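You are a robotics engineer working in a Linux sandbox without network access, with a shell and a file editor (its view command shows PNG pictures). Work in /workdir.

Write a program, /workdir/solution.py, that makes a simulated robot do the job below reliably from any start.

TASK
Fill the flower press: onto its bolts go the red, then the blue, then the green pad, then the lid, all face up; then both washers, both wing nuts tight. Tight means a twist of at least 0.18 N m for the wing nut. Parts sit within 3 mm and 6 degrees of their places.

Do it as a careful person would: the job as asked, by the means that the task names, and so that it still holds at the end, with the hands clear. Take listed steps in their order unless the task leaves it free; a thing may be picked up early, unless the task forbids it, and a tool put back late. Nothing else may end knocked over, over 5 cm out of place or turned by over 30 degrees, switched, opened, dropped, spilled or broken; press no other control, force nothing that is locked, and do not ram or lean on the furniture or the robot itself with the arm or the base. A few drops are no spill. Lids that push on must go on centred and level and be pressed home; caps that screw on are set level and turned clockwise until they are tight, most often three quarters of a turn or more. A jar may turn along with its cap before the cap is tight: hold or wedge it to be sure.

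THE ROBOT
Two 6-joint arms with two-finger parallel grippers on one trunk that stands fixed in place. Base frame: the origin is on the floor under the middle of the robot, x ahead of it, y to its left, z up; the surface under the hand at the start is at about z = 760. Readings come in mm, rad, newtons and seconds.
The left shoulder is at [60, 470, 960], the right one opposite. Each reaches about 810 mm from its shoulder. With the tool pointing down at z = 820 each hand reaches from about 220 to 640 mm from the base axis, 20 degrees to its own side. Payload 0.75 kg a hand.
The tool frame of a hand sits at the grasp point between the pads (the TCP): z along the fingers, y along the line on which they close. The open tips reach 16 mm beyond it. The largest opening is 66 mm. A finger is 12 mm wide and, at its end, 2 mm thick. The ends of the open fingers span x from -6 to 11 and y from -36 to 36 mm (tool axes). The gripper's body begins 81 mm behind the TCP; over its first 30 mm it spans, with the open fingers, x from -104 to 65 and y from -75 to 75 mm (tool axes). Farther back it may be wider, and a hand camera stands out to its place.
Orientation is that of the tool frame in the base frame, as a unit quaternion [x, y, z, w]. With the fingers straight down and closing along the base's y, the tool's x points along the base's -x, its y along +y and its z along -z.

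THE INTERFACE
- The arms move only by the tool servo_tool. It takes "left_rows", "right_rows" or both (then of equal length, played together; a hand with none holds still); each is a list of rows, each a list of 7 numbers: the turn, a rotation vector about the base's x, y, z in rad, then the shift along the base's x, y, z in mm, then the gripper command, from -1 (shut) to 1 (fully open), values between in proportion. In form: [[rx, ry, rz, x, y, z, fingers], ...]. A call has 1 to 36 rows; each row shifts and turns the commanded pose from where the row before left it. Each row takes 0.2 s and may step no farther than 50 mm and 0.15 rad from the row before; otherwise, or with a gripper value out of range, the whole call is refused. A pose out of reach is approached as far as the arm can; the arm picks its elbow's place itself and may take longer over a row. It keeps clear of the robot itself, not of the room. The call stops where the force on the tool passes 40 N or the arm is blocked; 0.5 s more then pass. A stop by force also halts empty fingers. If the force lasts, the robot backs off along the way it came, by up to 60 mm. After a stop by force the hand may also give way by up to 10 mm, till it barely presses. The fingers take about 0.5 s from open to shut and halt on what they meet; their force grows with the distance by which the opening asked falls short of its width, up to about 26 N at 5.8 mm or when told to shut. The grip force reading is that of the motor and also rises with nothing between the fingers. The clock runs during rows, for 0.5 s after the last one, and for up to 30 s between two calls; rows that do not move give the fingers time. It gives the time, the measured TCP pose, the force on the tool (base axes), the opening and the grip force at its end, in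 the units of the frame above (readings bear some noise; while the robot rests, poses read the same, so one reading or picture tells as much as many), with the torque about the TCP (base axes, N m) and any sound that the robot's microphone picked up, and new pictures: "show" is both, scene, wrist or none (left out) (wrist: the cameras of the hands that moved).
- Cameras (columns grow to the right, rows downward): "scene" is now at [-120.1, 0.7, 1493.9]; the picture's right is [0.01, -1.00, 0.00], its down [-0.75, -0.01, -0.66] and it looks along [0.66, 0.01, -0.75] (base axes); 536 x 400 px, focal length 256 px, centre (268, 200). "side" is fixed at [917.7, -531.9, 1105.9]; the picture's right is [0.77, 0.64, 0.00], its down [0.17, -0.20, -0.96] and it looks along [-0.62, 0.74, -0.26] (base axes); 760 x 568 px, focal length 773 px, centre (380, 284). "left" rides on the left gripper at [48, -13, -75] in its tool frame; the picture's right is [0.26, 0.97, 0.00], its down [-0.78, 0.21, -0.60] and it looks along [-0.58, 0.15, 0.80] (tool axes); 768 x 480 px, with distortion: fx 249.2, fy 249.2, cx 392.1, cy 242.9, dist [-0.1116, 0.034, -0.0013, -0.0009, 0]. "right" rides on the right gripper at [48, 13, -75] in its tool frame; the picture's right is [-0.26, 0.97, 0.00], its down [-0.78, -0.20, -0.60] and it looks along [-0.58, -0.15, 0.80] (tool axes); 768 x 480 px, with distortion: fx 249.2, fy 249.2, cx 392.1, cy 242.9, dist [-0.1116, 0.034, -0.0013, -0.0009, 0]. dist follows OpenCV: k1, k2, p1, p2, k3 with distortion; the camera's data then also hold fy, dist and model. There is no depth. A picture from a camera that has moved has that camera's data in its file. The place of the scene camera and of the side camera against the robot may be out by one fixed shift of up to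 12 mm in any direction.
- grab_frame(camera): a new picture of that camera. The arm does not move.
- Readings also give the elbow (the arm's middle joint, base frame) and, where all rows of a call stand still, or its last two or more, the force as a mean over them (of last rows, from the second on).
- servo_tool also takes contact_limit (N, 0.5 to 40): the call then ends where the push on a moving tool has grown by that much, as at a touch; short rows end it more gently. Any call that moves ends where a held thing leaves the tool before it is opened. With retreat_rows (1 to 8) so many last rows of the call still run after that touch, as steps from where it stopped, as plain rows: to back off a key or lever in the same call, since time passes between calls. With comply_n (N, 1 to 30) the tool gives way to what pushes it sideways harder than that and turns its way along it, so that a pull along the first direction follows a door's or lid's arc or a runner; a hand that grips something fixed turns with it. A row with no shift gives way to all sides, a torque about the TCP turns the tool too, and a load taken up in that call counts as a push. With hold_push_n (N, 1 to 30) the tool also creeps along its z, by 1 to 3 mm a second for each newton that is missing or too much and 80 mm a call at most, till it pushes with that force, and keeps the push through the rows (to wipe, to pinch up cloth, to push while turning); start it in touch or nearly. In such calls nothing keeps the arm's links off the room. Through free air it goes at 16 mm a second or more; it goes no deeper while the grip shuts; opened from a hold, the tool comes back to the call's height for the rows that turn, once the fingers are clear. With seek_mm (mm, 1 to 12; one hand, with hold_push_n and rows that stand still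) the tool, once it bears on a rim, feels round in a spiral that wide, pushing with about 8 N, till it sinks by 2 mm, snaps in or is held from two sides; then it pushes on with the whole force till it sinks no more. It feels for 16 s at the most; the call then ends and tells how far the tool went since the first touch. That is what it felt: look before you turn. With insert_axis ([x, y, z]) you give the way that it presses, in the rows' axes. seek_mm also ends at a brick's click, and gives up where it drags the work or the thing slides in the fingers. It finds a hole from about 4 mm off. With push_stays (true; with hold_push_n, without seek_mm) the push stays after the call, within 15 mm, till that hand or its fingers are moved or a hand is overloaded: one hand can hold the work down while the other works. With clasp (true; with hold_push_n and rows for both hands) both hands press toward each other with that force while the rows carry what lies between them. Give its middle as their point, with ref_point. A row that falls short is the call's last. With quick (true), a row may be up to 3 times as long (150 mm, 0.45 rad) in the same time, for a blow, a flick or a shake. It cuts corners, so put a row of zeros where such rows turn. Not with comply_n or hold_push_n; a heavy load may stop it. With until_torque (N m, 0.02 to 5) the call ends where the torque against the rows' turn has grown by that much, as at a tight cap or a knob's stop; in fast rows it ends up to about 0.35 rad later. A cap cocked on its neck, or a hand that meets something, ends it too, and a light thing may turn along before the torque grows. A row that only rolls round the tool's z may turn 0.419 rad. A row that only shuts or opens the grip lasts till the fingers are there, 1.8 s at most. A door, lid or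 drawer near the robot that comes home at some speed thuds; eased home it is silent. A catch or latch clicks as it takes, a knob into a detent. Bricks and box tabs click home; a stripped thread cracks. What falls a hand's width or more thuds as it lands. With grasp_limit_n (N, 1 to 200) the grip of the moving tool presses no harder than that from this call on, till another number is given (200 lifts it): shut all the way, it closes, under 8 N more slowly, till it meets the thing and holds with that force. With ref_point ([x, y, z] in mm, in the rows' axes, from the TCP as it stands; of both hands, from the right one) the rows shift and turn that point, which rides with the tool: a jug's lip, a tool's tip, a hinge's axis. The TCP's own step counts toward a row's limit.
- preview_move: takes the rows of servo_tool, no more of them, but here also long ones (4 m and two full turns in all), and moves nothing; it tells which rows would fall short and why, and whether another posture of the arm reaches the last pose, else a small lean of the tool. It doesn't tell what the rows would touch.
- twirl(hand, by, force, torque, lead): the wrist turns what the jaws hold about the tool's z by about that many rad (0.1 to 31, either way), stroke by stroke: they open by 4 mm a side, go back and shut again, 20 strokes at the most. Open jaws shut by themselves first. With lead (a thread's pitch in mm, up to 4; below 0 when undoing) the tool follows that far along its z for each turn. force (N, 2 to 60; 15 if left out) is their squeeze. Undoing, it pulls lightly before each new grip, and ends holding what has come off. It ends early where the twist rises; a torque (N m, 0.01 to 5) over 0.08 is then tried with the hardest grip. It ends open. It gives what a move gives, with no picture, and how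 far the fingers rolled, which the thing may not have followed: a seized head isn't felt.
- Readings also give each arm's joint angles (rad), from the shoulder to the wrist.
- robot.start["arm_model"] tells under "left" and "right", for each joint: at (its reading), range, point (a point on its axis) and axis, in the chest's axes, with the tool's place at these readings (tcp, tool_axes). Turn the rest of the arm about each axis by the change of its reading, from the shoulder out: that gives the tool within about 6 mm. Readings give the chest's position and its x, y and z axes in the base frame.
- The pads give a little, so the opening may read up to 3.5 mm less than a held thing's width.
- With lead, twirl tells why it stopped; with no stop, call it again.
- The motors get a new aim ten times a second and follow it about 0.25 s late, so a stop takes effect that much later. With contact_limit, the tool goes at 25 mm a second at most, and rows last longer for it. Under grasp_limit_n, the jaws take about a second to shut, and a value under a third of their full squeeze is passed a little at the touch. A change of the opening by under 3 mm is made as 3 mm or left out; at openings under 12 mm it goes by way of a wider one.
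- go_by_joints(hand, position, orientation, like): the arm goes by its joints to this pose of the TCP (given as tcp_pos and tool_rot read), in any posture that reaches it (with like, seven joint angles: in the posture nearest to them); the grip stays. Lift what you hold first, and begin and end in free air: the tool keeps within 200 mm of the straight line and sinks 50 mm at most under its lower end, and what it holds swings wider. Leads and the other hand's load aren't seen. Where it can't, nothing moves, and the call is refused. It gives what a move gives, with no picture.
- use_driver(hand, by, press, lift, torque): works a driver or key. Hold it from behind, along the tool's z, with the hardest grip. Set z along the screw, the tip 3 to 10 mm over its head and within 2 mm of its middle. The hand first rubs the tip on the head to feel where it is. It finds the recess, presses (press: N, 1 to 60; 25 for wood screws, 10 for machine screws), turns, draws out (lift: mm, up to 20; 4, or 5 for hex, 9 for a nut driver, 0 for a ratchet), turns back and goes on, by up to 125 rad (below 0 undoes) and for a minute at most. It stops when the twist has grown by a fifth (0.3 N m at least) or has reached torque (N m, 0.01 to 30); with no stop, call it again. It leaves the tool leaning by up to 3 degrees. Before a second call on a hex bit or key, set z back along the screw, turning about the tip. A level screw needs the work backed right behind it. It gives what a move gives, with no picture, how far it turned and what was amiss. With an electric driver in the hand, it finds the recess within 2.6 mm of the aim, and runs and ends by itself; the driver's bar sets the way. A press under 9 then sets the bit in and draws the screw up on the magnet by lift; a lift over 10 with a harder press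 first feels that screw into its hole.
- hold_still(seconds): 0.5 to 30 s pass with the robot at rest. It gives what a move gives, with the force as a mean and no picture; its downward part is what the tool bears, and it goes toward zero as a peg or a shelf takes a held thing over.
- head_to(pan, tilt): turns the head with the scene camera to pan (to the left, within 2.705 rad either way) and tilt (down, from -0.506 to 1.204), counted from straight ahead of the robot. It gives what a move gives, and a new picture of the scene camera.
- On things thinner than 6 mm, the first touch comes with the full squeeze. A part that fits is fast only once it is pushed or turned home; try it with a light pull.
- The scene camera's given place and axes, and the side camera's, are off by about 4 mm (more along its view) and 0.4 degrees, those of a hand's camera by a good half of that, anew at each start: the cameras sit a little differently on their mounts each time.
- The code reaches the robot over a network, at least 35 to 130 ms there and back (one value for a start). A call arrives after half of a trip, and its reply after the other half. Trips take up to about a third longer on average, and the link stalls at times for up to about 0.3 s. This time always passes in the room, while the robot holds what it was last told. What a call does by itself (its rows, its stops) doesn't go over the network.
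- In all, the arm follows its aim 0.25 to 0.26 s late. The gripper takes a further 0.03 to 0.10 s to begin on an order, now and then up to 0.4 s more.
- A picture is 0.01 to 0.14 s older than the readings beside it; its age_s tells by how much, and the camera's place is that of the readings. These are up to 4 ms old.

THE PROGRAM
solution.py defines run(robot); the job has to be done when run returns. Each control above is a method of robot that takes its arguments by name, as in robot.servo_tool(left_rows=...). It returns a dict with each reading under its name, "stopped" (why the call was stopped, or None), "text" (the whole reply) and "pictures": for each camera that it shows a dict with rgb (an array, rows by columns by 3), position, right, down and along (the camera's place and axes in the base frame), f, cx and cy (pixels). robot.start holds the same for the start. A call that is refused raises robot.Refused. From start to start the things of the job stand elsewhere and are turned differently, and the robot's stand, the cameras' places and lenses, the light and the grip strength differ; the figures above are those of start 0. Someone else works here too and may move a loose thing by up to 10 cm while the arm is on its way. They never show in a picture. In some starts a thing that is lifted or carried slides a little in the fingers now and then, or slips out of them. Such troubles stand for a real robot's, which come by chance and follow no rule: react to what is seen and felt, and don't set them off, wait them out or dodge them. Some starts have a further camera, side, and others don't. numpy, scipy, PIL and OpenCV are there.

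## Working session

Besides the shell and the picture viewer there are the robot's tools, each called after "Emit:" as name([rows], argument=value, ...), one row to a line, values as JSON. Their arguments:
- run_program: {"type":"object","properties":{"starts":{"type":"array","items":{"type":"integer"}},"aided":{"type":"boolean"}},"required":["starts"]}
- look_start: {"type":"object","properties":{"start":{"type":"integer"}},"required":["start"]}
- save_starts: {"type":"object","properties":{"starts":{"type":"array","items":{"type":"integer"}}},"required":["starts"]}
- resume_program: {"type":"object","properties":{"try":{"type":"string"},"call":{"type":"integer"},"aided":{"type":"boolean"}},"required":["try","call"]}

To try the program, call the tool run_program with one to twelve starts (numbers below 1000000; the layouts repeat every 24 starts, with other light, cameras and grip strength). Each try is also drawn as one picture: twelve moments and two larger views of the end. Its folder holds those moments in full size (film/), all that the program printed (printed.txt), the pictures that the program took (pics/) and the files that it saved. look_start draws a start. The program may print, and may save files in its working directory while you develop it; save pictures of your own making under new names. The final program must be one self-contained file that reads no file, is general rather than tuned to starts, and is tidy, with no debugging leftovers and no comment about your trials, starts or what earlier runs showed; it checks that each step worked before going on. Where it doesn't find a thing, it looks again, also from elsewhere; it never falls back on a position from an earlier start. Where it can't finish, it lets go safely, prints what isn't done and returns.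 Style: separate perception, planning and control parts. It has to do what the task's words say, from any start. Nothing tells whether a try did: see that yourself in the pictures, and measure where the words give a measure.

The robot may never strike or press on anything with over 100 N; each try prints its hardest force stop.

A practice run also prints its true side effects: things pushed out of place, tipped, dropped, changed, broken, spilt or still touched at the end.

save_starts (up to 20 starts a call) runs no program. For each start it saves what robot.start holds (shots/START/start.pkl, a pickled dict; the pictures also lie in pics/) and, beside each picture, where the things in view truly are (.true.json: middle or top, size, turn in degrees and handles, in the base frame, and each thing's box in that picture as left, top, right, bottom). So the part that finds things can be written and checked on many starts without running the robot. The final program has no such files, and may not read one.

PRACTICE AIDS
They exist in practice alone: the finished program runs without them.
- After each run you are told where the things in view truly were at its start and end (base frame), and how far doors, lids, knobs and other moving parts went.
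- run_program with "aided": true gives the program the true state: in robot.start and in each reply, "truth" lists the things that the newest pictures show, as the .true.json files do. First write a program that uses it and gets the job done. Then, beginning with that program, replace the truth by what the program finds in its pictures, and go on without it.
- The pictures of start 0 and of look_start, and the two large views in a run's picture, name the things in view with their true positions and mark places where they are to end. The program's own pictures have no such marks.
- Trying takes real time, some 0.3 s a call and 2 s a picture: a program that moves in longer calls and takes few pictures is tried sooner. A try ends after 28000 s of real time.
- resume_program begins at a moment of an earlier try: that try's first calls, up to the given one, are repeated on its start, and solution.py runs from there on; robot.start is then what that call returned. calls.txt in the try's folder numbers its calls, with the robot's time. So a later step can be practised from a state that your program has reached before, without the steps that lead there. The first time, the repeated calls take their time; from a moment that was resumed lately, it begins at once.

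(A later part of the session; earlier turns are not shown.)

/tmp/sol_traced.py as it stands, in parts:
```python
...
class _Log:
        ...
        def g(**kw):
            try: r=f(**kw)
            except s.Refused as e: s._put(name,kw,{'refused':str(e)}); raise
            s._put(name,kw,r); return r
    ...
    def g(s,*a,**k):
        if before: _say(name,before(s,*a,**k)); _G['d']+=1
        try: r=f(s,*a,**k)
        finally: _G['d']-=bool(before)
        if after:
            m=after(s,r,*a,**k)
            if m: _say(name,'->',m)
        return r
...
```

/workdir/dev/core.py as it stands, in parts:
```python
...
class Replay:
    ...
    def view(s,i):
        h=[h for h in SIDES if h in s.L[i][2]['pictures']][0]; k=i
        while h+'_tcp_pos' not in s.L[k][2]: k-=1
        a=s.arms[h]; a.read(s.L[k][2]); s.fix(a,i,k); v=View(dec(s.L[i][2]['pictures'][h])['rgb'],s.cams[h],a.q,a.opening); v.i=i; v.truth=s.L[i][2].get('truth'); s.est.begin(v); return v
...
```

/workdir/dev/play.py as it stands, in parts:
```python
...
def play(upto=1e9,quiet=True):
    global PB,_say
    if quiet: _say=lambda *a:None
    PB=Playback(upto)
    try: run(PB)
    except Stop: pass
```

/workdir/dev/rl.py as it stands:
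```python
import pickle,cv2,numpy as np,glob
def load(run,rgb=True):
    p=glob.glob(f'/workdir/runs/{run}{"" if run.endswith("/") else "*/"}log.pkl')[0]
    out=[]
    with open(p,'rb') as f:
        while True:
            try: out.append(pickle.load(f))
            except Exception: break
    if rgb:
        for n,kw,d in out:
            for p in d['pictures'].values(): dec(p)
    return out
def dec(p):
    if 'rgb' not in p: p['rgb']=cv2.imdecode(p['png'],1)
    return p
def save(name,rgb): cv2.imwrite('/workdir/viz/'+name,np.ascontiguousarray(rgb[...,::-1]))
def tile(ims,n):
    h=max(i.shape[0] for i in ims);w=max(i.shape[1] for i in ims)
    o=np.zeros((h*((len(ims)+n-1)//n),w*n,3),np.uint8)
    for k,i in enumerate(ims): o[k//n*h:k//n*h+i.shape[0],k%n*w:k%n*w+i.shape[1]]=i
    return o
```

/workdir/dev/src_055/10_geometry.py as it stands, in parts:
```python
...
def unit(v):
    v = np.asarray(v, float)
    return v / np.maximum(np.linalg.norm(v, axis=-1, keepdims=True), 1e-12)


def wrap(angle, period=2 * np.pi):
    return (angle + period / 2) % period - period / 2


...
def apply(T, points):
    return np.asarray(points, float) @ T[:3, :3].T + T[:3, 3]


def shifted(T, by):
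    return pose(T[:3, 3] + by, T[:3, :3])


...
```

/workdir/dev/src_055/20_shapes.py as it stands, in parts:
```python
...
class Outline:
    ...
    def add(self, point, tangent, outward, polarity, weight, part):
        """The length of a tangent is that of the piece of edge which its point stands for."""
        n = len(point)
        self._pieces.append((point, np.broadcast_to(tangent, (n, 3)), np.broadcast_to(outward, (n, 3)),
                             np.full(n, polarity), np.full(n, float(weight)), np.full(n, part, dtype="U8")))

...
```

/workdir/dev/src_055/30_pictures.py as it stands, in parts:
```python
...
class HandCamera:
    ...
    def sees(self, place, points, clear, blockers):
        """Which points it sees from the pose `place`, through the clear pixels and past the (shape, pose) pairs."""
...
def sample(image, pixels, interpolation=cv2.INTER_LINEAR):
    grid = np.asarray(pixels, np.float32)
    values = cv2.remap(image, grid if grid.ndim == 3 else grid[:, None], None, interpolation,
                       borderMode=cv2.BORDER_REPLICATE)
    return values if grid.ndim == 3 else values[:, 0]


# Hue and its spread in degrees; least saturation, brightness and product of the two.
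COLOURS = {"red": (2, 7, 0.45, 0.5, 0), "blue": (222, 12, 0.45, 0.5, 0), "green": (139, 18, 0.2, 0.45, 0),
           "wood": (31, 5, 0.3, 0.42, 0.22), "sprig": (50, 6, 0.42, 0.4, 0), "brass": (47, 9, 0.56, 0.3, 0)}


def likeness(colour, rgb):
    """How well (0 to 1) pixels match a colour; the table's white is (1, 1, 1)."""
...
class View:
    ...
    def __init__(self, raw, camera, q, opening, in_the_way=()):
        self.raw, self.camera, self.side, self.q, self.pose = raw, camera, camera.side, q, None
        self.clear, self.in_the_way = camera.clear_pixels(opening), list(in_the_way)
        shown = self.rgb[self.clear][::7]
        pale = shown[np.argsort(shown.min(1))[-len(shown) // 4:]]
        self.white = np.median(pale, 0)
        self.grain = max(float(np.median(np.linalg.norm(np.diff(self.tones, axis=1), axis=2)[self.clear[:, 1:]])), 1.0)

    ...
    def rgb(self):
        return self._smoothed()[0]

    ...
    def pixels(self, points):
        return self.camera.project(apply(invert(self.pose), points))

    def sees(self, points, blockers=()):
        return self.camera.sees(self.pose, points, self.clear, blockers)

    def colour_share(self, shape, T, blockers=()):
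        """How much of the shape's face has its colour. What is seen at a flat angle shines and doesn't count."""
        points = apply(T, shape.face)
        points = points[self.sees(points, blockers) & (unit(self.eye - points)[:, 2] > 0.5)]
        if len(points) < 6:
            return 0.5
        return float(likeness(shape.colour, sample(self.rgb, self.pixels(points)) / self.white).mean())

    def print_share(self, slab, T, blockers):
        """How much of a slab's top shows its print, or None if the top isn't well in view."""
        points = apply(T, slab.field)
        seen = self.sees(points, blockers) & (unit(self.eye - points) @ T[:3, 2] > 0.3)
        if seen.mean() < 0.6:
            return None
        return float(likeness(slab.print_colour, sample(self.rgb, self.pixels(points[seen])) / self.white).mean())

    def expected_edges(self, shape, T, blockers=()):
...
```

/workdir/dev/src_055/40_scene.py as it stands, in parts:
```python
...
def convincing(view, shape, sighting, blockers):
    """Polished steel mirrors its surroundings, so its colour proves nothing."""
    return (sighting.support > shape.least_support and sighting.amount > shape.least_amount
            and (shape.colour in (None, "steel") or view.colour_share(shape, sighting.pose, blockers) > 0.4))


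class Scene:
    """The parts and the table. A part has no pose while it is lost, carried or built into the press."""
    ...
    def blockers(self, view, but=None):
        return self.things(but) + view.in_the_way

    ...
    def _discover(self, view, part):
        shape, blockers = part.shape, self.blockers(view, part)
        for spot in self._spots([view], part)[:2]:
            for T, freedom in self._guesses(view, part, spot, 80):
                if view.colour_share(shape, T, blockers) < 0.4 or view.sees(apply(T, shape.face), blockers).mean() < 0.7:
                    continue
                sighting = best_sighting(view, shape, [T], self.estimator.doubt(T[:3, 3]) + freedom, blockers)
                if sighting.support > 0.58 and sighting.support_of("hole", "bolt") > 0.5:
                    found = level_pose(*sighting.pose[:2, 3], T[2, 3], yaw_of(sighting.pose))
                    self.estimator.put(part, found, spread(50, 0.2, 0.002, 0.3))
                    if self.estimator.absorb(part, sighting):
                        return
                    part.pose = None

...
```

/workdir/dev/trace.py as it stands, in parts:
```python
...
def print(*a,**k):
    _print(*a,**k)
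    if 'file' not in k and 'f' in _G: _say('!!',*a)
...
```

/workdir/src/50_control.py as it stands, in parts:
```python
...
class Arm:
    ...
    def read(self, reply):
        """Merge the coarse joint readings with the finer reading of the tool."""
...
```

```bash
cd /workdir && nproc && free -g | head -2 && ls runs | grep -c . && ls runs/*/log.pkl | wc -l && ls shots | wc -l && grep -n "\.white\|likeness(" src/*.py | cut -c1-150 && grep -n "class Slab" -A34 src/20_shapes.py && cat > /tmp/w.py <<'E'
import glob,cv2,numpy as np
np.set_printoptions(precision=2,suppress=True,linewidth=170)
out=[]
seen=set()
for r in sorted(glob.glob('runs/*_start*'),reverse=True):
    n=r.split('start')[1]
    for side in ('left','right'):
        fs=sorted(f for f in glob.glob(r+'/pics/0[0-6]?_%s.png'%side))[1:]
        if len(fs)<5 or (n,side) in seen: continue
        seen.add((n,side))
        W=[];C=[]
        for f in fs:
            im=cv2.GaussianBlur(cv2.imread(f)[...,::-1].astype(np.float32),(0,0),.6).reshape(-1,3)[::7]
            pale=im[np.argsort(im.min(1))[-len(im)//6:]]
            W.append(np.median(pale,0)); C.append((pale.max(1)>250).mean())
        W=np.array(W); out.append((r[5:],side,np.median(C),np.max(C),np.median(W,0),np.median(W/W[:,1:2],0)))
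out.sort(key=lambda o:-o[2]-o[3]/10)
print(len(out))
for o in out[:14]: print(o[0],o[1],'%.2f %.2f'%o[2:4],*o[4:])
R=np.array([o[5] for o in out]); print(np.percentile(R,[0,2,10,50,90,98,100],axis=0).T); print(np.percentile([o[4][1] for o in out],[0,2,10,50,90,98,100]))
E
python3 /tmp/w.py
```

```text
2
               total        used        free      shared  buff/cache   available
Mem:               3           0           3           0           0           3
218
39
32
src/30_pictures.py:70:def likeness(colour, rgb):
src/30_pictures.py:100:        self.white = np.median(pale, 0)
src/30_pictures.py:132:        return float(likeness(shape.colour, sample(self.rgb, self.pixels(points)) / self.white).mean())
src/30_pictures.py:140:        return float(likeness(slab.print_colour, sample(self.rgb, self.pixels(points[seen])) / self.white).mean())
src/30_pictures.py:276:    image = (np.dstack([field, likeness(shape.colour, rgb / view.white) - 0.6]) * shown[..., None]).astype(np.float32)
src/30_pictures.py:315:        coloured = ndimage.binary_opening((likeness(slab.colour, rgb / view.white) > 0.4) & shown, np.ones((2, 2)))
src/40_scene.py:71:        return rgb / view.white, shown
src/40_scene.py:120:            mass = likeness(shape.colour, rgb)
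194:class Slab(Shape):
195-    """A pad, with a paper window in a coloured frame, or the wooden lid with its painted sprig.
196-    Only on the top do more than `least_print` of the points in `field` show the `print_colour`."""
197-
198-    def __init__(self, colour):
199-        self.colour, self.paper = colour, colour != "wood"
200-        self.height, self.print_colour, self.least_print = (PAD_HEIGHT, "paper", 0.3) if self.paper else (LID_HEIGHT, "sprig", 0.04)
201-        self.solids = [Prism.board(SLAB_LENGTH, SLAB_WIDTH, 0, self.height)]
202-        self.middle = UP * self.height
203-        along = (-84, -78, -72, 72, 78, 84) if self.paper else np.linspace(-84, 84, 15)
204-        self.face = np.array([(x, y, self.height) for x in along for y in (-19, -11, 11, 19)])
205-        self.field = np.array([(x, y, self.height) for x in range(-45, 46, 3) for y in range(-15, 16, 3)])
206-
207-    def turned_over(self, T):
208-        return T @ pose(self.middle, turn(X_AXIS * np.pi))
209-
210-    def outline(self, eye):
211-        out, top_shows = Outline(), eye[2] > self.height / 2
212-        out.prism(eye, self.solids[0], 4.0, 1.0, "side")
213-        for x in (-BOLT_X, BOLT_X):
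214-            out.arc(self.middle * top_shows + X_AXIS * x, HOLE_RADIUS, ANY, 1.0, "hole")
215-        if self.paper and top_shows:
216-            window = Prism.board(PAPER_LENGTH, PAPER_WIDTH, self.height, self.height + 1)
217-            for a, b, normal in zip(window.corners, np.roll(window.corners, -1, 0), window.normals[2:]):
218-                out.line(a, b, 4.0, normal, BRIGHT_INSIDE, 1.0, "paper")
219-        return out.done()
220-
221-
222-class Bolt(Shape):
223-    """One bolt, in the frame of the press; it is bare from the height `seat` up."""
224-
225-    size, least_support = 4 * BOLT_RADIUS, 0.4
226-
227-    def __init__(self, x):
228-        self.foot, self.seat, self.washer = X_AXIS * x, BASE_HEIGHT, None
144
047_start160 right 1.00 1.00 [253.34 253.63 254.39] [1. 1. 1.]
059_start224 left 0.98 0.99 [254.86 229.95 202.9 ] [1.11 1.   0.88]
048_start179 left 0.92 1.00 [254.22 253.68 253.97] [1. 1. 1.]
055_start205 left 0.85 1.00 [254.47 254.25 254.29] [1. 1. 1.]
047_start156 left 0.80 1.00 [254.27 235.17 233.59] [1.08 1.   1.  ]
059_start218 left 0.55 1.00 [243.47 242.37 251.52] [1.   1.   1.03]
047_start164 right 0.45 1.00 [225.93 230.87 248.79] [0.98 1.   1.08]
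048_start176 left 0.44 1.00 [247.96 244.   245.76] [1.01 1.   1.  ]
053_start192 right 0.40 0.98 [246.04 234.88 244.84] [1.05 1.   1.04]
059_start229 left 0.41 0.83 [248.71 235.27 233.66] [1.06 1.   1.  ]
053_start252 left 0.38 0.57 [223.05 233.09 244.03] [0.96 1.   1.05]
048_start178 right 0.33 1.00 [242.59 233.94 244.01] [1.04 1.   1.04]
059_start217 left 0.36 0.53 [244.14 238.45 243.03] [1.03 1.   1.02]
053_start186 left 0.30 0.98 [230.57 225.05 241.  ] [1.02 1.   1.07]
[[0.91 0.98 1.   1.04 1.08 1.1  1.23]
 [1.   1.   1.   1.   1.   1.   1.  ]
 [0.88 0.95 0.99 1.02 1.07 1.09 1.11]]
[170.3  175.07 182.91 206.46 232.65 245.35 254.25]
```

```bash
cd /workdir && export OMP_NUM_THREADS=1 OPENBLAS_NUM_THREADS=1 && ls runs/*/log.pkl | sed 's/runs.//; s/.log.pkl//' | tr '\n' ' ' && df -h /workdir | tail -1 && sed -n 255,347p src/30_pictures.py && python3 - <<'E'
import cv2,numpy as np
ims=[]
for r,n in (('059_start224','011_left'),('059_start224','015_left'),('047_start160',None),('048_start179',None),('055_start205',None),('047_start156',None)):
    import glob
    side='right' if '160' in r else 'left'
    f='runs/%s/pics/%s.png'%(r,n) if n else sorted(glob.glob('runs/%s/pics/0??_%s.png'%(r,side)))[1+(side=='left')]
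    ims.append(cv2.resize(cv2.imread(f),(576,360),interpolation=cv2.INTER_AREA))
cv2.imwrite('viz/a.png',np.vstack([np.hstack(ims[:3]),np.hstack(ims[3:])]))
E
```

```text
036_start102 036_start106 036_start119 053_start186 053_start187 053_start188 053_start189 053_start190 053_start191 053_start192 053_start203 053_start204 053_start227 053_start228 053_start252 055_start193 055_start194 055_start195 055_start196 055_start197 055_start198 055_start199 055_start200 055_start201 055_start202 055_start205 055_start216 059_start217 059_start218 059_start219 059_start220 059_start221 059_start222 059_start223 059_start224 059_start225 059_start226 059_start229 059_start251 /dev/vda        252G   14G   68G  17% /
def direction_field(tones, floor):
    """Per pixel the doubled direction of the colour gradient, of length about 1 on an edge and 0 off it."""
    gx, gy = (cv2.Sobel(tones, cv2.CV_32F, *order, scale=1 / 8) for order in ((0, 1), (1, 0)))
    xx, xy, yy = (gx * gx).sum(2), (gx * gy).sum(2), (gy * gy).sum(2)
    energy = xx + yy
    return np.stack([xx - yy, 2 * xy], 2) / (0.5 * (energy + cv2.dilate(energy, np.ones((3, 3)))) + floor ** 2)[..., None]


def seen_at(eye, points, z):
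    """Where the sight lines down through the points meet the level plane at the height z."""
    rays = points - eye
    return eye + rays * (z - eye[2]) / np.minimum(rays[:, 2:], -1)


def match_poses(view, shape, guesses, radius, count):
    """Slides each guess over its level plane by up to `radius`; returns the poses that match the view best."""
    centre = np.mean([apply(T, shape.middle) for T in guesses], 0)
    cell = max(np.linalg.norm(centre - view.eye) / view.camera.focal[0] * 0.9, shape.size / 70)
    half, slide = int(0.7 * shape.size / cell) + 3, int(radius / cell) + 1
    rgb, shown = view.plan(centre[:2] - (half + slide) * cell, [2 * (half + slide) + 1] * 2, cell, centre[2])
    field = direction_field(cv2.cvtColor(rgb, cv2.COLOR_RGB2YCrCb), 1.5 * view.grain)
    image = (np.dstack([field, likeness(shape.colour, rgb / view.white) - 0.6]) * shown[..., None]).astype(np.float32)

    def on_plane(points):
        return (seen_at(view.eye, points, centre[2]) - centre)[:, :2] / cell + half

    found = []
    for T in guesses:
        edges = shape.outline(apply(invert(T), view.eye))
        at = on_plane(apply(T, edges.point))
        dx, dy = (on_plane(apply(T, edges.point + edges.tangent)) - at).T
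        length = np.hypot(dx, dy) + 1e-9
        weight = edges.weight / length / (edges.weight @ length)
        template = np.zeros((2 * half + 1, 2 * half + 1, 3), np.float32)
        for places, values in ((at, np.stack([(dy * dy - dx * dx) * weight, -2 * dx * dy * weight, 0 * dx], 1)),
                               (on_plane(apply(T, shape.face)), [0, 0, 0.6 / len(shape.face)])):
            np.add.at(template, tuple(np.clip(places.round().astype(int), 0, 2 * half).T), values)
        score = cv2.matchTemplate(image, template, cv2.TM_CCORR)
        for _ in range(2):
            row, column = np.unravel_index(score.argmax(), score.shape)
            found.append((score[row, column], shifted(T, np.array([row - slide, column - slide, 0]) * cell)))
            cv2.circle(score, (int(column), int(row)), half // 3, -9, -1)
    best = []
    for score, T in sorted(found, key=lambda entry: -entry[0]):
        if score > 0.1 and len(best) < count and all(
                np.abs(apply(T, shape.face) - apply(other, shape.face)).max() > 3 + 0.04 * shape.size for other in best):
            best.append(T)
    return best


class Blot:
    """Where one view shows a slab's colour around a point. The floor beyond the table may have that colour too."""

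    CELL, HALF = 2.5, 70

    def __init__(self, view, slab, point, on_table):
        self.eye, self.slab, self.low = view.eye, slab, point - np.array([1, 1, 0]) * self.HALF * self.CELL
        rgb, shown = view.plan(self.low, [2 * self.HALF + 1] * 2, self.CELL, point[2])
        points = self.low + np.dstack([*np.indices(shown.shape), 0 * shown]) * self.CELL
        shown[shown] = on_table(seen_at(self.eye, points[shown], TABLE_Z))
        coloured = ndimage.binary_opening((likeness(slab.colour, rgb / view.white) > 0.4) & shown, np.ones((2, 2)))
        self.points = points[coloured][::coloured.sum() // 100 + 1]
        self._distance = np.where(shown, ndimage.distance_transform_edt(~coloured), 0.5) * self.CELL
        self._ends = np.array(list(itertools.product((-88, -70, 70, 88), (-23, 0, 23), (1, slab.height - 1))))

    def misfit(self, T):
        """How far the coloured sight lines pass by a slab at T, and how far its ends are from the colour."""
        back, half = invert(T), np.array([SLAB_LENGTH, SLAB_WIDTH, self.slab.height]) / 2
        eye = apply(back, self.eye)
        across = unit(np.cross((apply(back, self.points) - eye)[:, None], np.eye(3)))
        passing = (np.abs(across @ (eye - UP * half[2])) - np.abs(across) @ half).max(1, initial=0)
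        cells = (seen_at(self.eye, apply(T, self._ends), self.low[2]) - self.low)[:, :2] / self.CELL
        return np.append(passing, ndimage.map_coordinates(self._distance, cells.T, order=1, mode="nearest"))


def tumbled_poses(views, slab, point, on_table):
    """Poses at any tilt, on the table or up on the bolts, in which a slab would best account for its colour around a point."""
    blots = [Blot(view, slab, np.append(point[:2], TABLE_Z + 35), on_table) for view in views]
    if sum(len(blot.points) > 20 for blot in blots) < 2:
        return []
    centre, fits = np.median(np.vstack([blot.points for blot in blots]), 0), []
    most = np.array([150, 150, 45, np.pi, np.pi, np.pi])
    for yaw, roll in itertools.product(range(0, 180, 20), range(0, 180, 45)):
        start = pose(centre, slab.resting(yaw * DEG, roll * DEG)[:3, :3])
        fit = least_squares(lambda step: np.concatenate([blot.misfit(nudged(start, step)) for blot in blots]), np.zeros(6),
                            bounds=(-most, most), loss="cauchy", f_scale=5, x_scale=[20] * 3 + [0.3] * 3, ftol=1e-3, max_nfev=25)
        fits.append((fit.cost, nudged(start, fit.x)))
    best = []
    for _, T in sorted(fits, key=lambda fit: fit[0]):
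        if all(cKDTree(apply(other, slab.hull)).query(apply(T, slab.hull))[0].max() > 5 for other in best):
            best.append(T)
    return best[:4] + [slab.turned_over(T) for T in best[:4]]
```

View /workdir/viz/a.png

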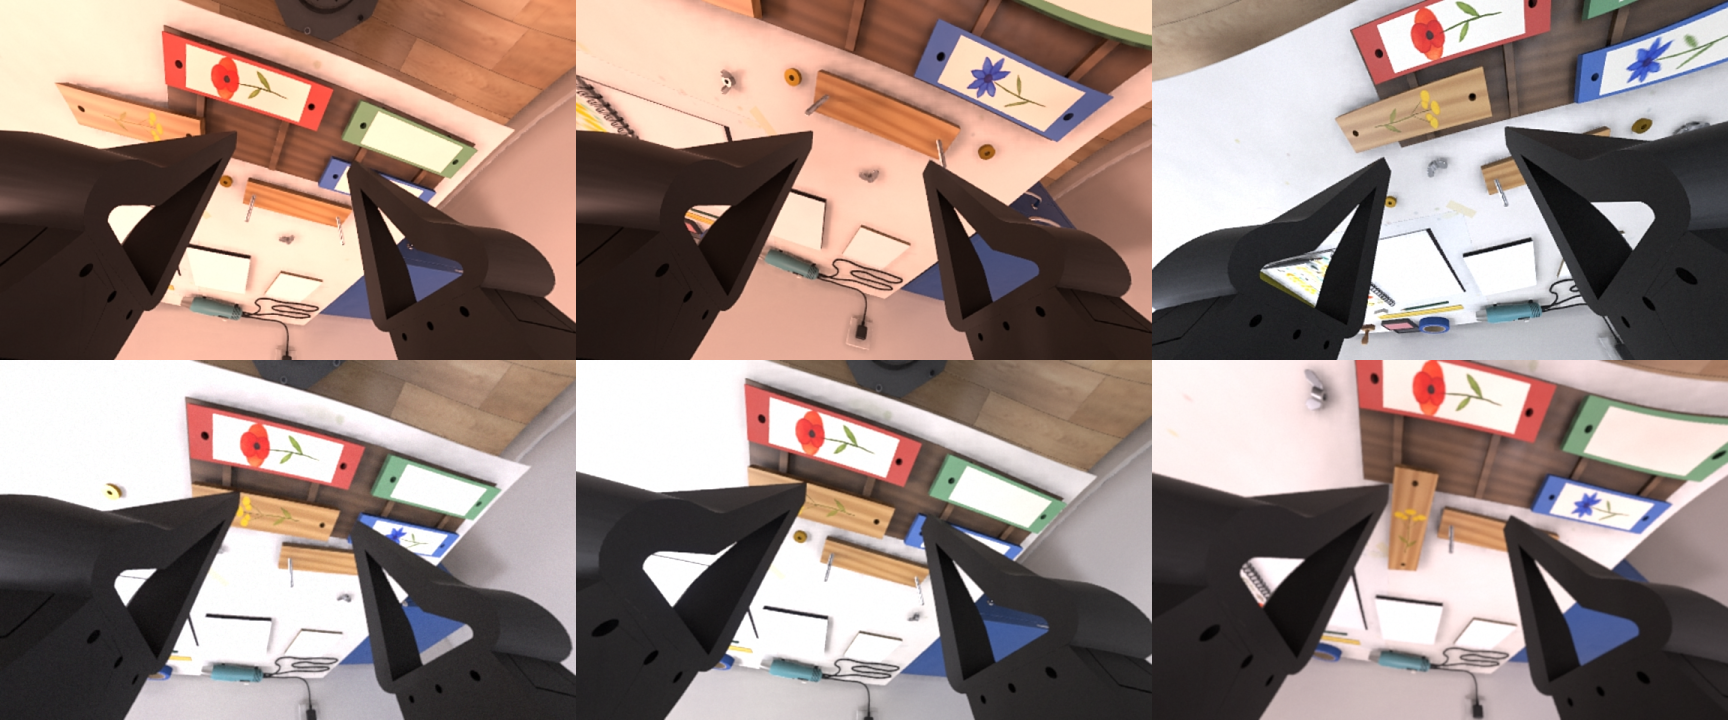

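```bash
cd /workdir && export OMP_NUM_THREADS=1 OPENBLAS_NUM_THREADS=1 && mkdir -p /tmp/hue && cat > dev/huedump.py <<'E'
import sys,pickle
RUN=sys.argv[1]
exec(open('/workdir/dev/play.py').read())
V=[]
_r=Scene.restudy
def restudy(s,views):
    ok=_r(s,views)
    if ok:
        out=[]
        parts=[p for p in (*s.pads,s.press) if p.pose is not None]
        for v in views:
            d={}
            for p in parts:
                T=p.pose
                if '224' in RUN and p.name=='green pad': T=shifted(T,(-78,1.3,0))
                pts=apply(T,p.shape.face); pts=pts[v.sees(pts,s.blockers(v,p))&(unit(v.eye-pts)[:,2]>0.5)]
                if len(pts)>=6: d[p.shape.colour]=sample(v.rgb,v.pixels(pts))
            out.append((v.side,v.rgb[v.clear][::7].astype(np.float16),d))
        pickle.dump(out,open('/tmp/hue/%s.pkl'%RUN,'wb')); raise Stop
    return ok
Scene.restudy=restudy
play()
E
ls runs/05[359]*/log.pkl | sed 's/runs.//; s/.log.pkl//' | timeout 560 xargs -P2 -n1 python3 dev/huedump.py 2>&1 | tail -5; ls /tmp/hue | wc -l
```

```text
Setback in 'find the parts': the views don't agree
Setback in 'find the parts': the views don't agree
Setback in 'find the parts': the views don't agree
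36
```

Emit:
save_starts(starts=[300,301,302,303,304,305,306,307,308,309,310,311,312,313,314,315,316,317,318,319])

```text
shots/300: start.pkl, pics/000_scene.true.json, pics/000_right.true.json, pics/000_left.true.json, pics/000_side.true.json
shots/301: start.pkl, pics/000_scene.true.json, pics/000_right.true.json, pics/000_left.true.json, pics/000_side.true.json
shots/302: start.pkl, pics/000_scene.true.json, pics/000_right.true.json, pics/000_left.true.json, pics/000_side.true.json
shots/303: start.pkl, pics/000_scene.true.json, pics/000_right.true.json, pics/000_left.true.json, pics/000_side.true.json
shots/304: start.pkl, pics/000_scene.true.json, pics/000_right.true.json, pics/000_left.true.json, pics/000_side.true.json
shots/305: start.pkl, pics/000_scene.true.json, pics/000_right.true.json, pics/000_left.true.json, pics/000_side.true.json
shots/306: start.pkl, pics/000_scene.true.json, pics/000_right.true.json, pics/000_left.true.json, pics/000_side.true.json
shots/307: start.pkl, pics/000_scene.true.json, pics/000_right.true.json, pics/000_left.true.json, pics/000_side.true.json
shots/308: start.pkl, pics/000_scene.true.json, pics/000_right.true.json, pics/000_left.true.json, pics/000_side.true.json
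shots/309: start.pkl, pics/000_scene.true.json, pics/000_right.true.json, pics/000_left.true.json, pics/000_side.true.json
shots/310: start.pkl, pics/000_scene.true.json, pics/000_right.true.json, pics/000_left.true.json, pics/000_side.true.json
shots/311: start.pkl, pics/000_scene.true.json, pics/000_right.true.json, pics/000_left.true.json, pics/000_side.true.json
shots/312: start.pkl, pics/000_scene.true.json, pics/000_right.true.json, pics/000_left.true.json, pics/000_side.true.json
shots/313: start.pkl, pics/000_scene.true.json, pics/000_right.true.json, pics/000_left.true.json, pics/000_side.true.json
shots/314: start.pkl, pics/000_scene.true.json, pics/000_right.true.json, pics/000_left.true.json, pics/000_side.true.json
shots/315: start.pkl, pics/000_scene.true.json, pics/000_right.true.json, pics/000_left.true.json, pics/000_side.true.json
shots/316: start.pkl, pics/000_scene.true.json, pics/000_right.true.json, pics/000_left.true.json, pics/000_side.true.json
shots/317: start.pkl, pics/000_scene.true.json, pics/000_right.true.json, pics/000_left.true.json, pics/000_side.true.json
shots/318: start.pkl, pics/000_scene.true.json, pics/000_right.true.json, pics/000_left.true.json, pics/000_side.true.json
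shots/319: start.pkl, pics/000_scene.true.json, pics/000_right.true.json, pics/000_left.true.json, pics/000_side.true.json
```

```bash
cd /workdir && export OMP_NUM_THREADS=1 OPENBLAS_NUM_THREADS=1 && cat > /tmp/h.py <<'E'
import glob,pickle,sys,numpy as np,cv2
sys.path.insert(0,'/workdir'); from solution import likeness,wrap
np.set_printoptions(precision=2,suppress=True,linewidth=170)
def old(shown): return np.median(shown[np.argsort(shown.min(1))[-len(shown)//4:]],0)
def new(shown,cl=248,k=25):
    shown=shown[np.argsort(-shown.min(1))]
    pale=shown[:len(shown)//4]
    un=shown[shown.max(1)<cl]
    un=un[:max((pale.max(1)<cl).sum(),len(shown)//k)]
    tint=np.median(un,0)
    return tint*(np.median(pale,0)/tint).max()
def bal(rgb,w):
    s=rgb/w
    return np.where(rgb>250,s.max(-1,keepdims=True),s)
R={}
for f in sorted(glob.glob('/tmp/hue/*.pkl')):
    for side,shown,d in pickle.load(open(f,'rb')):
        shown=shown.astype(np.float32)
        for name,w in (('old',old(shown)),('new',new(shown))):
            for c,px in d.items():
                s=px/w if name=='old' else bal(px,w)
                h,sa,v=cv2.cvtColor(s.reshape(1,-1,3).astype(np.float32),cv2.COLOR_RGB2HSV)[0].T
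                R.setdefault((c,name),[]).append((f[9:-4]+side[0],np.median(wrap(h,360) if c=='red' else h),np.median(sa),np.median(v),likeness(c,s).mean(),w))
for (c,name),r in sorted(R.items()):
    A=np.array([x[1:5] for x in r]); p=[0,1,10,50,90,99,100]
    print(c,name,len(A),'hue',np.percentile(A[:,0],p).round(0),'sat',np.percentile(A[:,1],[0,1,50,100]),'val',np.percentile(A[:,2],[0,1,50,100]),'fail',(A[:,3]<0.4).sum(),sorted(set(x[0][-4:] for x in r if x[4]<0.4)))
for c in ('green','wood','blue','red'):
  for name in ('old','new'): print(c,name,[(round(float(x[1])),round(float(x[2]),2),round(float(x[3]),2)) for x in R[c,name] if '224l' in x[0]])
print([x[5].round() for x in R['green','new'] if '224l' in x[0]])
E
python3 /tmp/h.py; rm -rf __pycache__
```

```text
blue new 365 hue [220. 221. 221. 222. 222. 223. 223.] sat [0.52 0.53 0.56 0.59] val [0.67 0.69 0.82 1.  ] fail 0 []
blue old 365 hue [221. 221. 221. 222. 222. 229. 233.] sat [0.43 0.47 0.56 0.59] val [0.67 0.69 0.82 1.  ] fail 0 []
green new 318 hue [127. 131. 134. 137. 140. 142. 144.] sat [0.25 0.26 0.29 0.31] val [0.57 0.58 0.69 0.84] fail 0 []
green old 318 hue [ 86. 101. 134. 137. 140. 142. 146.] sat [0.2  0.21 0.29 0.31] val [0.57 0.58 0.69 0.84] fail 6 ['224l']
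red new 350 hue [-0.  1.  1.  2.  3.  3.  4.] sat [0.54 0.55 0.57 0.59] val [0.73 0.74 0.8  0.92] fail 0 []
red old 350 hue [-1.  0.  1.  2.  3.  3.  3.] sat [0.54 0.55 0.57 0.66] val [0.73 0.74 0.81 1.  ] fail 0 []
wood new 535 hue [28. 29. 30. 31. 32. 33. 33.] sat [0.31 0.35 0.46 0.49] val [0.61 0.66 0.77 0.98] fail 0 []
wood old 535 hue [21. 23. 30. 31. 32. 33. 33.] sat [0.31 0.35 0.46 0.56] val [0.61 0.66 0.78 0.98] fail 7 ['224l']
green old [(91, 0.21, 0.71), (86, 0.2, 0.69), (100, 0.2, 0.72), (100, 0.22, 0.61), (109, 0.21, 0.69), (116, 0.22, 0.77), (119, 0.2, 0.74)]
green new [(128, 0.25, 0.71), (131, 0.26, 0.69), (134, 0.27, 0.72), (127, 0.27, 0.61), (132, 0.27, 0.69), (132, 0.27, 0.77), (132, 0.28, 0.74)]
wood old [(22, 0.54, 0.98), (21, 0.56, 0.98), (24, 0.53, 0.84), (21, 0.5, 0.88), (25, 0.48, 0.97), (21, 0.51, 0.91), (23, 0.52, 0.91), (23, 0.47, 0.93), (26, 0.52, 0.92), (26, 0.51, 0.92), (22, 0.55, 0.82)]
wood new [(31, 0.46, 0.83), (33, 0.47, 0.79), (32, 0.45, 0.72), (31, 0.41, 0.74), (33, 0.41, 0.86), (31, 0.4, 0.75), (32, 0.44, 0.78), (31, 0.4, 0.82), (32, 0.48, 0.83), (33, 0.47, 0.83), (31, 0.47, 0.69)]
blue old [(231, 0.44, 0.83), (233, 0.43, 0.81), (228, 0.47, 0.79), (230, 0.47, 0.78), (227, 0.48, 0.91), (230, 0.46, 0.71), (228, 0.49, 0.82), (226, 0.49, 0.89), (227, 0.5, 0.84)]
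blue new [(223, 0.52, 0.82), (222, 0.53, 0.79), (222, 0.54, 0.79), (222, 0.55, 0.78), (222, 0.54, 0.9), (222, 0.53, 0.7), (222, 0.54, 0.81), (222, 0.54, 0.88), (222, 0.54, 0.82)]
red old [(2, 0.66, 0.99), (2, 0.62, 0.96), (2, 0.64, 1.0), (2, 0.63, 0.92), (3, 0.62, 0.96)]
red new [(3, 0.59, 0.81), (3, 0.57, 0.83), (3, 0.57, 0.85), (4, 0.58, 0.79), (3, 0.58, 0.85)]
[array([301., 234., 207.], dtype=float32), array([313., 239., 212.], dtype=float32), array([301., 227., 200.], dtype=float32), array([297., 225., 199.], dtype=float32), array([287., 218., 193.], dtype=float32), array([281., 212., 188.], dtype=float32), array([283., 213., 190.], dtype=float32)]
```

```bash
cd /workdir && export OMP_NUM_THREADS=1 OPENBLAS_NUM_THREADS=1 && cat > /tmp/h2.py <<'E'
import glob,cv2,numpy as np
np.set_printoptions(precision=2,suppress=True,linewidth=170)
exec(open('/tmp/h.py').read().split('R={}')[0].split('\n',3)[3])
for r,side in (('047_start160','right'),('059_start224','left'),('048_start179','left'),('055_start205','left'),('047_start156','left'),('059_start218','left'),('047_start164','right'),('056_start276','left'),('056_start276','right')):
    O=[];N=[]
    for f in sorted(glob.glob('runs/%s/pics/*_%s.png'%(r,side))):
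        im=cv2.GaussianBlur(cv2.imread(f)[...,::-1].astype(np.float32),(0,0),.6).reshape(-1,3)[::7]
        im=im[(im.max(1)>60)|(np.arange(len(im))%4==0)]
        O.append(old(im)); N.append(new(im))
    for n,W in (('old',np.array(O)),('new',np.array(N))): print(r,side,n,len(W),'R/G',np.percentile(W[:,0]/W[:,1],[0,5,50,95,100]),'B/G',np.percentile(W[:,2]/W[:,1],[0,5,50,95,100]),'G',np.percentile(W[:,1],[0,50,100]).round())
print()
out=[]
for f in sorted(glob.glob('shots/*/pics/000_[lr]*.png')):
    raw=cv2.imread(f)[...,::-1].astype(np.float32); g=cv2.GaussianBlur(raw,(0,0),.6); im=g.reshape(-1,3)[::7]; im=im[(im.max(1)>60)|(np.arange(len(im))%4==0)]
    w=new(im); out.append((f.split('/')[1]+f.split('_')[-1][0],w[0]/w[1],w[2]/w[1],w.max()))
for i in (1,2,3):
    s=sorted(out,key=lambda o:o[i]); print(['%s %.2f'%(o[0],o[i]) for o in s[:4]+s[-4:]])
E
python3 /tmp/h2.py; rm -rf __pycache__
```

```text
047_start160 right old 46 R/G [0.98 0.98 1.   1.   1.  ] B/G [1.   1.   1.01 1.04 1.04] G [231. 251. 255.]
047_start160 right new 46 R/G [0.99 0.99 0.99 1.   1.  ] B/G [1.01 1.02 1.03 1.04 1.04] G [231. 252. 257.]
059_start224 left old 198 R/G [1.   1.05 1.13 1.25 1.31] B/G [0.86 0.87 0.88 0.88 0.89] G [194. 225. 254.]
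059_start224 left new 198 R/G [1.28 1.29 1.32 1.33 1.34] B/G [0.86 0.87 0.88 0.9  0.91] G [194. 225. 256.]
048_start179 left old 318 R/G [1.   1.   1.02 1.04 1.05] B/G [0.99 1.   1.01 1.02 1.04] G [203. 248. 255.]
048_start179 left new 318 R/G [1.03 1.04 1.04 1.05 1.05] B/G [0.99 1.01 1.02 1.02 1.03] G [203. 248. 255.]
055_start205 left old 101 R/G [1.   1.   1.   1.04 1.12] B/G [0.94 0.99 1.   1.01 1.02] G [190. 254. 255.]
055_start205 left new 101 R/G [1.03 1.03 1.04 1.04 1.08] B/G [0.95 0.99 1.   1.01 1.02] G [191. 254. 259.]
047_start156 left old 86 R/G [1.01 1.04 1.11 1.11 1.11] B/G [0.97 0.98 1.   1.   1.01] G [175. 222. 253.]
047_start156 left new 86 R/G [1.1  1.1  1.11 1.11 1.11] B/G [0.97 0.98 1.   1.   1.01] G [175. 222. 253.]
059_start218 left old 83 R/G [1.   1.   1.01 1.01 1.01] B/G [1.   1.01 1.04 1.05 1.05] G [197. 233. 255.]
059_start218 left new 83 R/G [1.   1.   1.01 1.01 1.01] B/G [1.02 1.03 1.04 1.05 1.06] G [197. 233. 255.]
047_start164 right old 63 R/G [0.96 0.97 0.98 0.98 0.98] B/G [1.02 1.05 1.08 1.09 1.09] G [193. 223. 251.]
047_start164 right new 63 R/G [0.97 0.97 0.98 0.98 0.98] B/G [1.07 1.07 1.08 1.09 1.09] G [193. 223. 251.]
056_start276 left old 90 R/G [1.   1.   1.01 1.02 1.02] B/G [1.   1.   1.02 1.03 1.04] G [193. 228. 254.]
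056_start276 left new 90 R/G [1.   1.01 1.02 1.02 1.02] B/G [1.   1.   1.02 1.03 1.04] G [193. 228. 254.]
056_start276 right old 59 R/G [1.02 1.02 1.03 1.04 1.04] B/G [1.01 1.01 1.02 1.03 1.03] G [188. 214. 242.]
056_start276 right new 59 R/G [1.02 1.02 1.03 1.04 1.04] B/G [1.01 1.01 1.02 1.03 1.03] G [188. 214. 243.]

['9r 0.94', '31l 0.94', '27r 0.95', '305r 0.97', '6l 1.10', '310l 1.11', '313r 1.11', '11r 1.12']
['11r 0.94', '10r 0.95', '10l 0.96', '2l 0.96', '302r 1.08', '314r 1.09', '9r 1.09', '314l 1.09']
['23r 181.97', '20l 182.94', '17l 187.51', '302l 187.66', '314r 263.11', '6r 264.08', '5l 267.09', '1r 270.33']
```

```bash
cd /workdir && export OMP_NUM_THREADS=1 OPENBLAS_NUM_THREADS=1 && cp -r src dev/src_059 && python3 - <<'E'
def sub(p,old,new):
    s=open(p).read(); assert s.count(old)==1,(old,s.count(old)); open(p,'w').write(s.replace(old,new))
p='src/30_pictures.py'
sub(p,'''        shown = self.rgb[self.clear][::7]
        pale = shown[np.argsort(shown.min(1))[-len(shown) // 4:]]
        self.white = np.median(pale, 0)
''','''        self.white = white_of(self.rgb[self.clear][::7])
''')
sub(p,'''def likeness(colour, rgb):''','''OVEREXPOSED = 248


def white_of(rgb):
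    """The table's colour, from the palest of the pixels. Where these are overexposed, the next palest give its tint."""
    rgb = rgb[np.argsort(-rgb.min(1))]
    pale, sound = len(rgb) // 4, rgb.max(1) < OVEREXPOSED
    tint = np.median(rgb[sound][:max(sound[:pale].sum(), len(rgb) // 25)], 0)
    return tint * (np.median(rgb[:pale], 0) / tint).max()


def likeness(colour, rgb):''')
sub(p,'''"brass": (47, 9, 0.56, 0.3, 0)}


OVEREXPOSED''','''"brass": (47, 9, 0.56, 0.3, 0)}
OVEREXPOSED''')
sub(p,'"green": (139, 18,','"green": (137, 22,')
sub(p,'''    def colour_share(self, shape, T, blockers=()):
''','''    def balanced(self, rgb):
        """Pixels as shares of the table's white. An overexposed channel counts as no weaker than the others."""
        shares = rgb / self.white
        return np.where(rgb > OVEREXPOSED, shares.max(-1, keepdims=True), shares)

    def _share_of(self, colour, points):
        return float(likeness(colour, self.balanced(sample(self.rgb, self.pixels(points)))).mean())

    def colour_share(self, shape, T, blockers, unseen):
''')
sub(p,'''        if len(points) < 6:
            return 0.5
        return float(likeness(shape.colour, sample(self.rgb, self.pixels(points)) / self.white).mean())
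''','''        return self._share_of(shape.colour, points) if len(points) >= 6 else unseen
''')
sub(p,'''        if seen.mean() < 0.6:
            return None
        return float(likeness(slab.print_colour, sample(self.rgb, self.pixels(points[seen])) / self.white).mean())
''','''        return self._share_of(slab.print_colour, points[seen]) if seen.mean() >= 0.6 else None
''')
sub(p,'likeness(shape.colour, rgb / view.white)','likeness(shape.colour, view.balanced(rgb))')
sub(p,'likeness(slab.colour, rgb / view.white)','likeness(slab.colour, view.balanced(rgb))')
p='src/40_scene.py'
sub(p,'return rgb / view.white, shown','return view.balanced(rgb), shown')
sub(p,'view.colour_share(shape, sighting.pose, blockers) > 0.4','view.colour_share(shape, sighting.pose, blockers, unseen=1) > 0.4')
sub(p,'view.colour_share(shape, T, blockers) < 0.4','view.colour_share(shape, T, blockers, unseen=0) < 0.4')
E
dev/build.sh; cp solution.py /tmp/new_traced.py; cp dev/solution_059.py solution.py; grep -l "don't agree" runs/0[45]*/printed.txt; grep -n "colour_share" dev/trace.py; cat dev/transplant.py | head -20
```

```text
  2977  17508 149823 solution.py
runs/041_start148/printed.txt
runs/053_start228/printed.txt
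runs/056_start276/printed.txt
runs/059_start224/printed.txt
"transplant(RUN,AT,robot) -> namespace of the present src with .job in the state of that run after call AT"
import os,glob
def transplant(RUN,AT,robot):
    cwd=os.getcwd(); O={'RUN':RUN,'__name__':'old'}
    exec(open('/workdir/dev/play.py').read(),O); O['play'](AT); os.chdir(cwd)
    N={'__name__':'new'}
    exec(''.join(open(f).read() for f in sorted(glob.glob('/workdir/src/*.py'))+['/workdir/dev/logwrap.py','/workdir/dev/trace.py']),N)
    job=N['job']=O['job']; seen=set()
    def walk(o):
        if id(o) in seen: return
        seen.add(id(o))
        if isinstance(o,dict): [walk(v) for v in o.values()]
        elif isinstance(o,(list,tuple)): [walk(v) for v in o]
        elif type(o).__module__=='old' and type(o).__name__ in N:
            o.__class__=N[type(o).__name__]; walk(o.__dict__)
    walk(job)
    N['PB']=O['PB']
    for k in ('draw','save','tile'): N[k]=O[k]
    r=N['_G']['log']=N['_Log'](robot) if robot else O['PB']
    job.hands.robot=r
```

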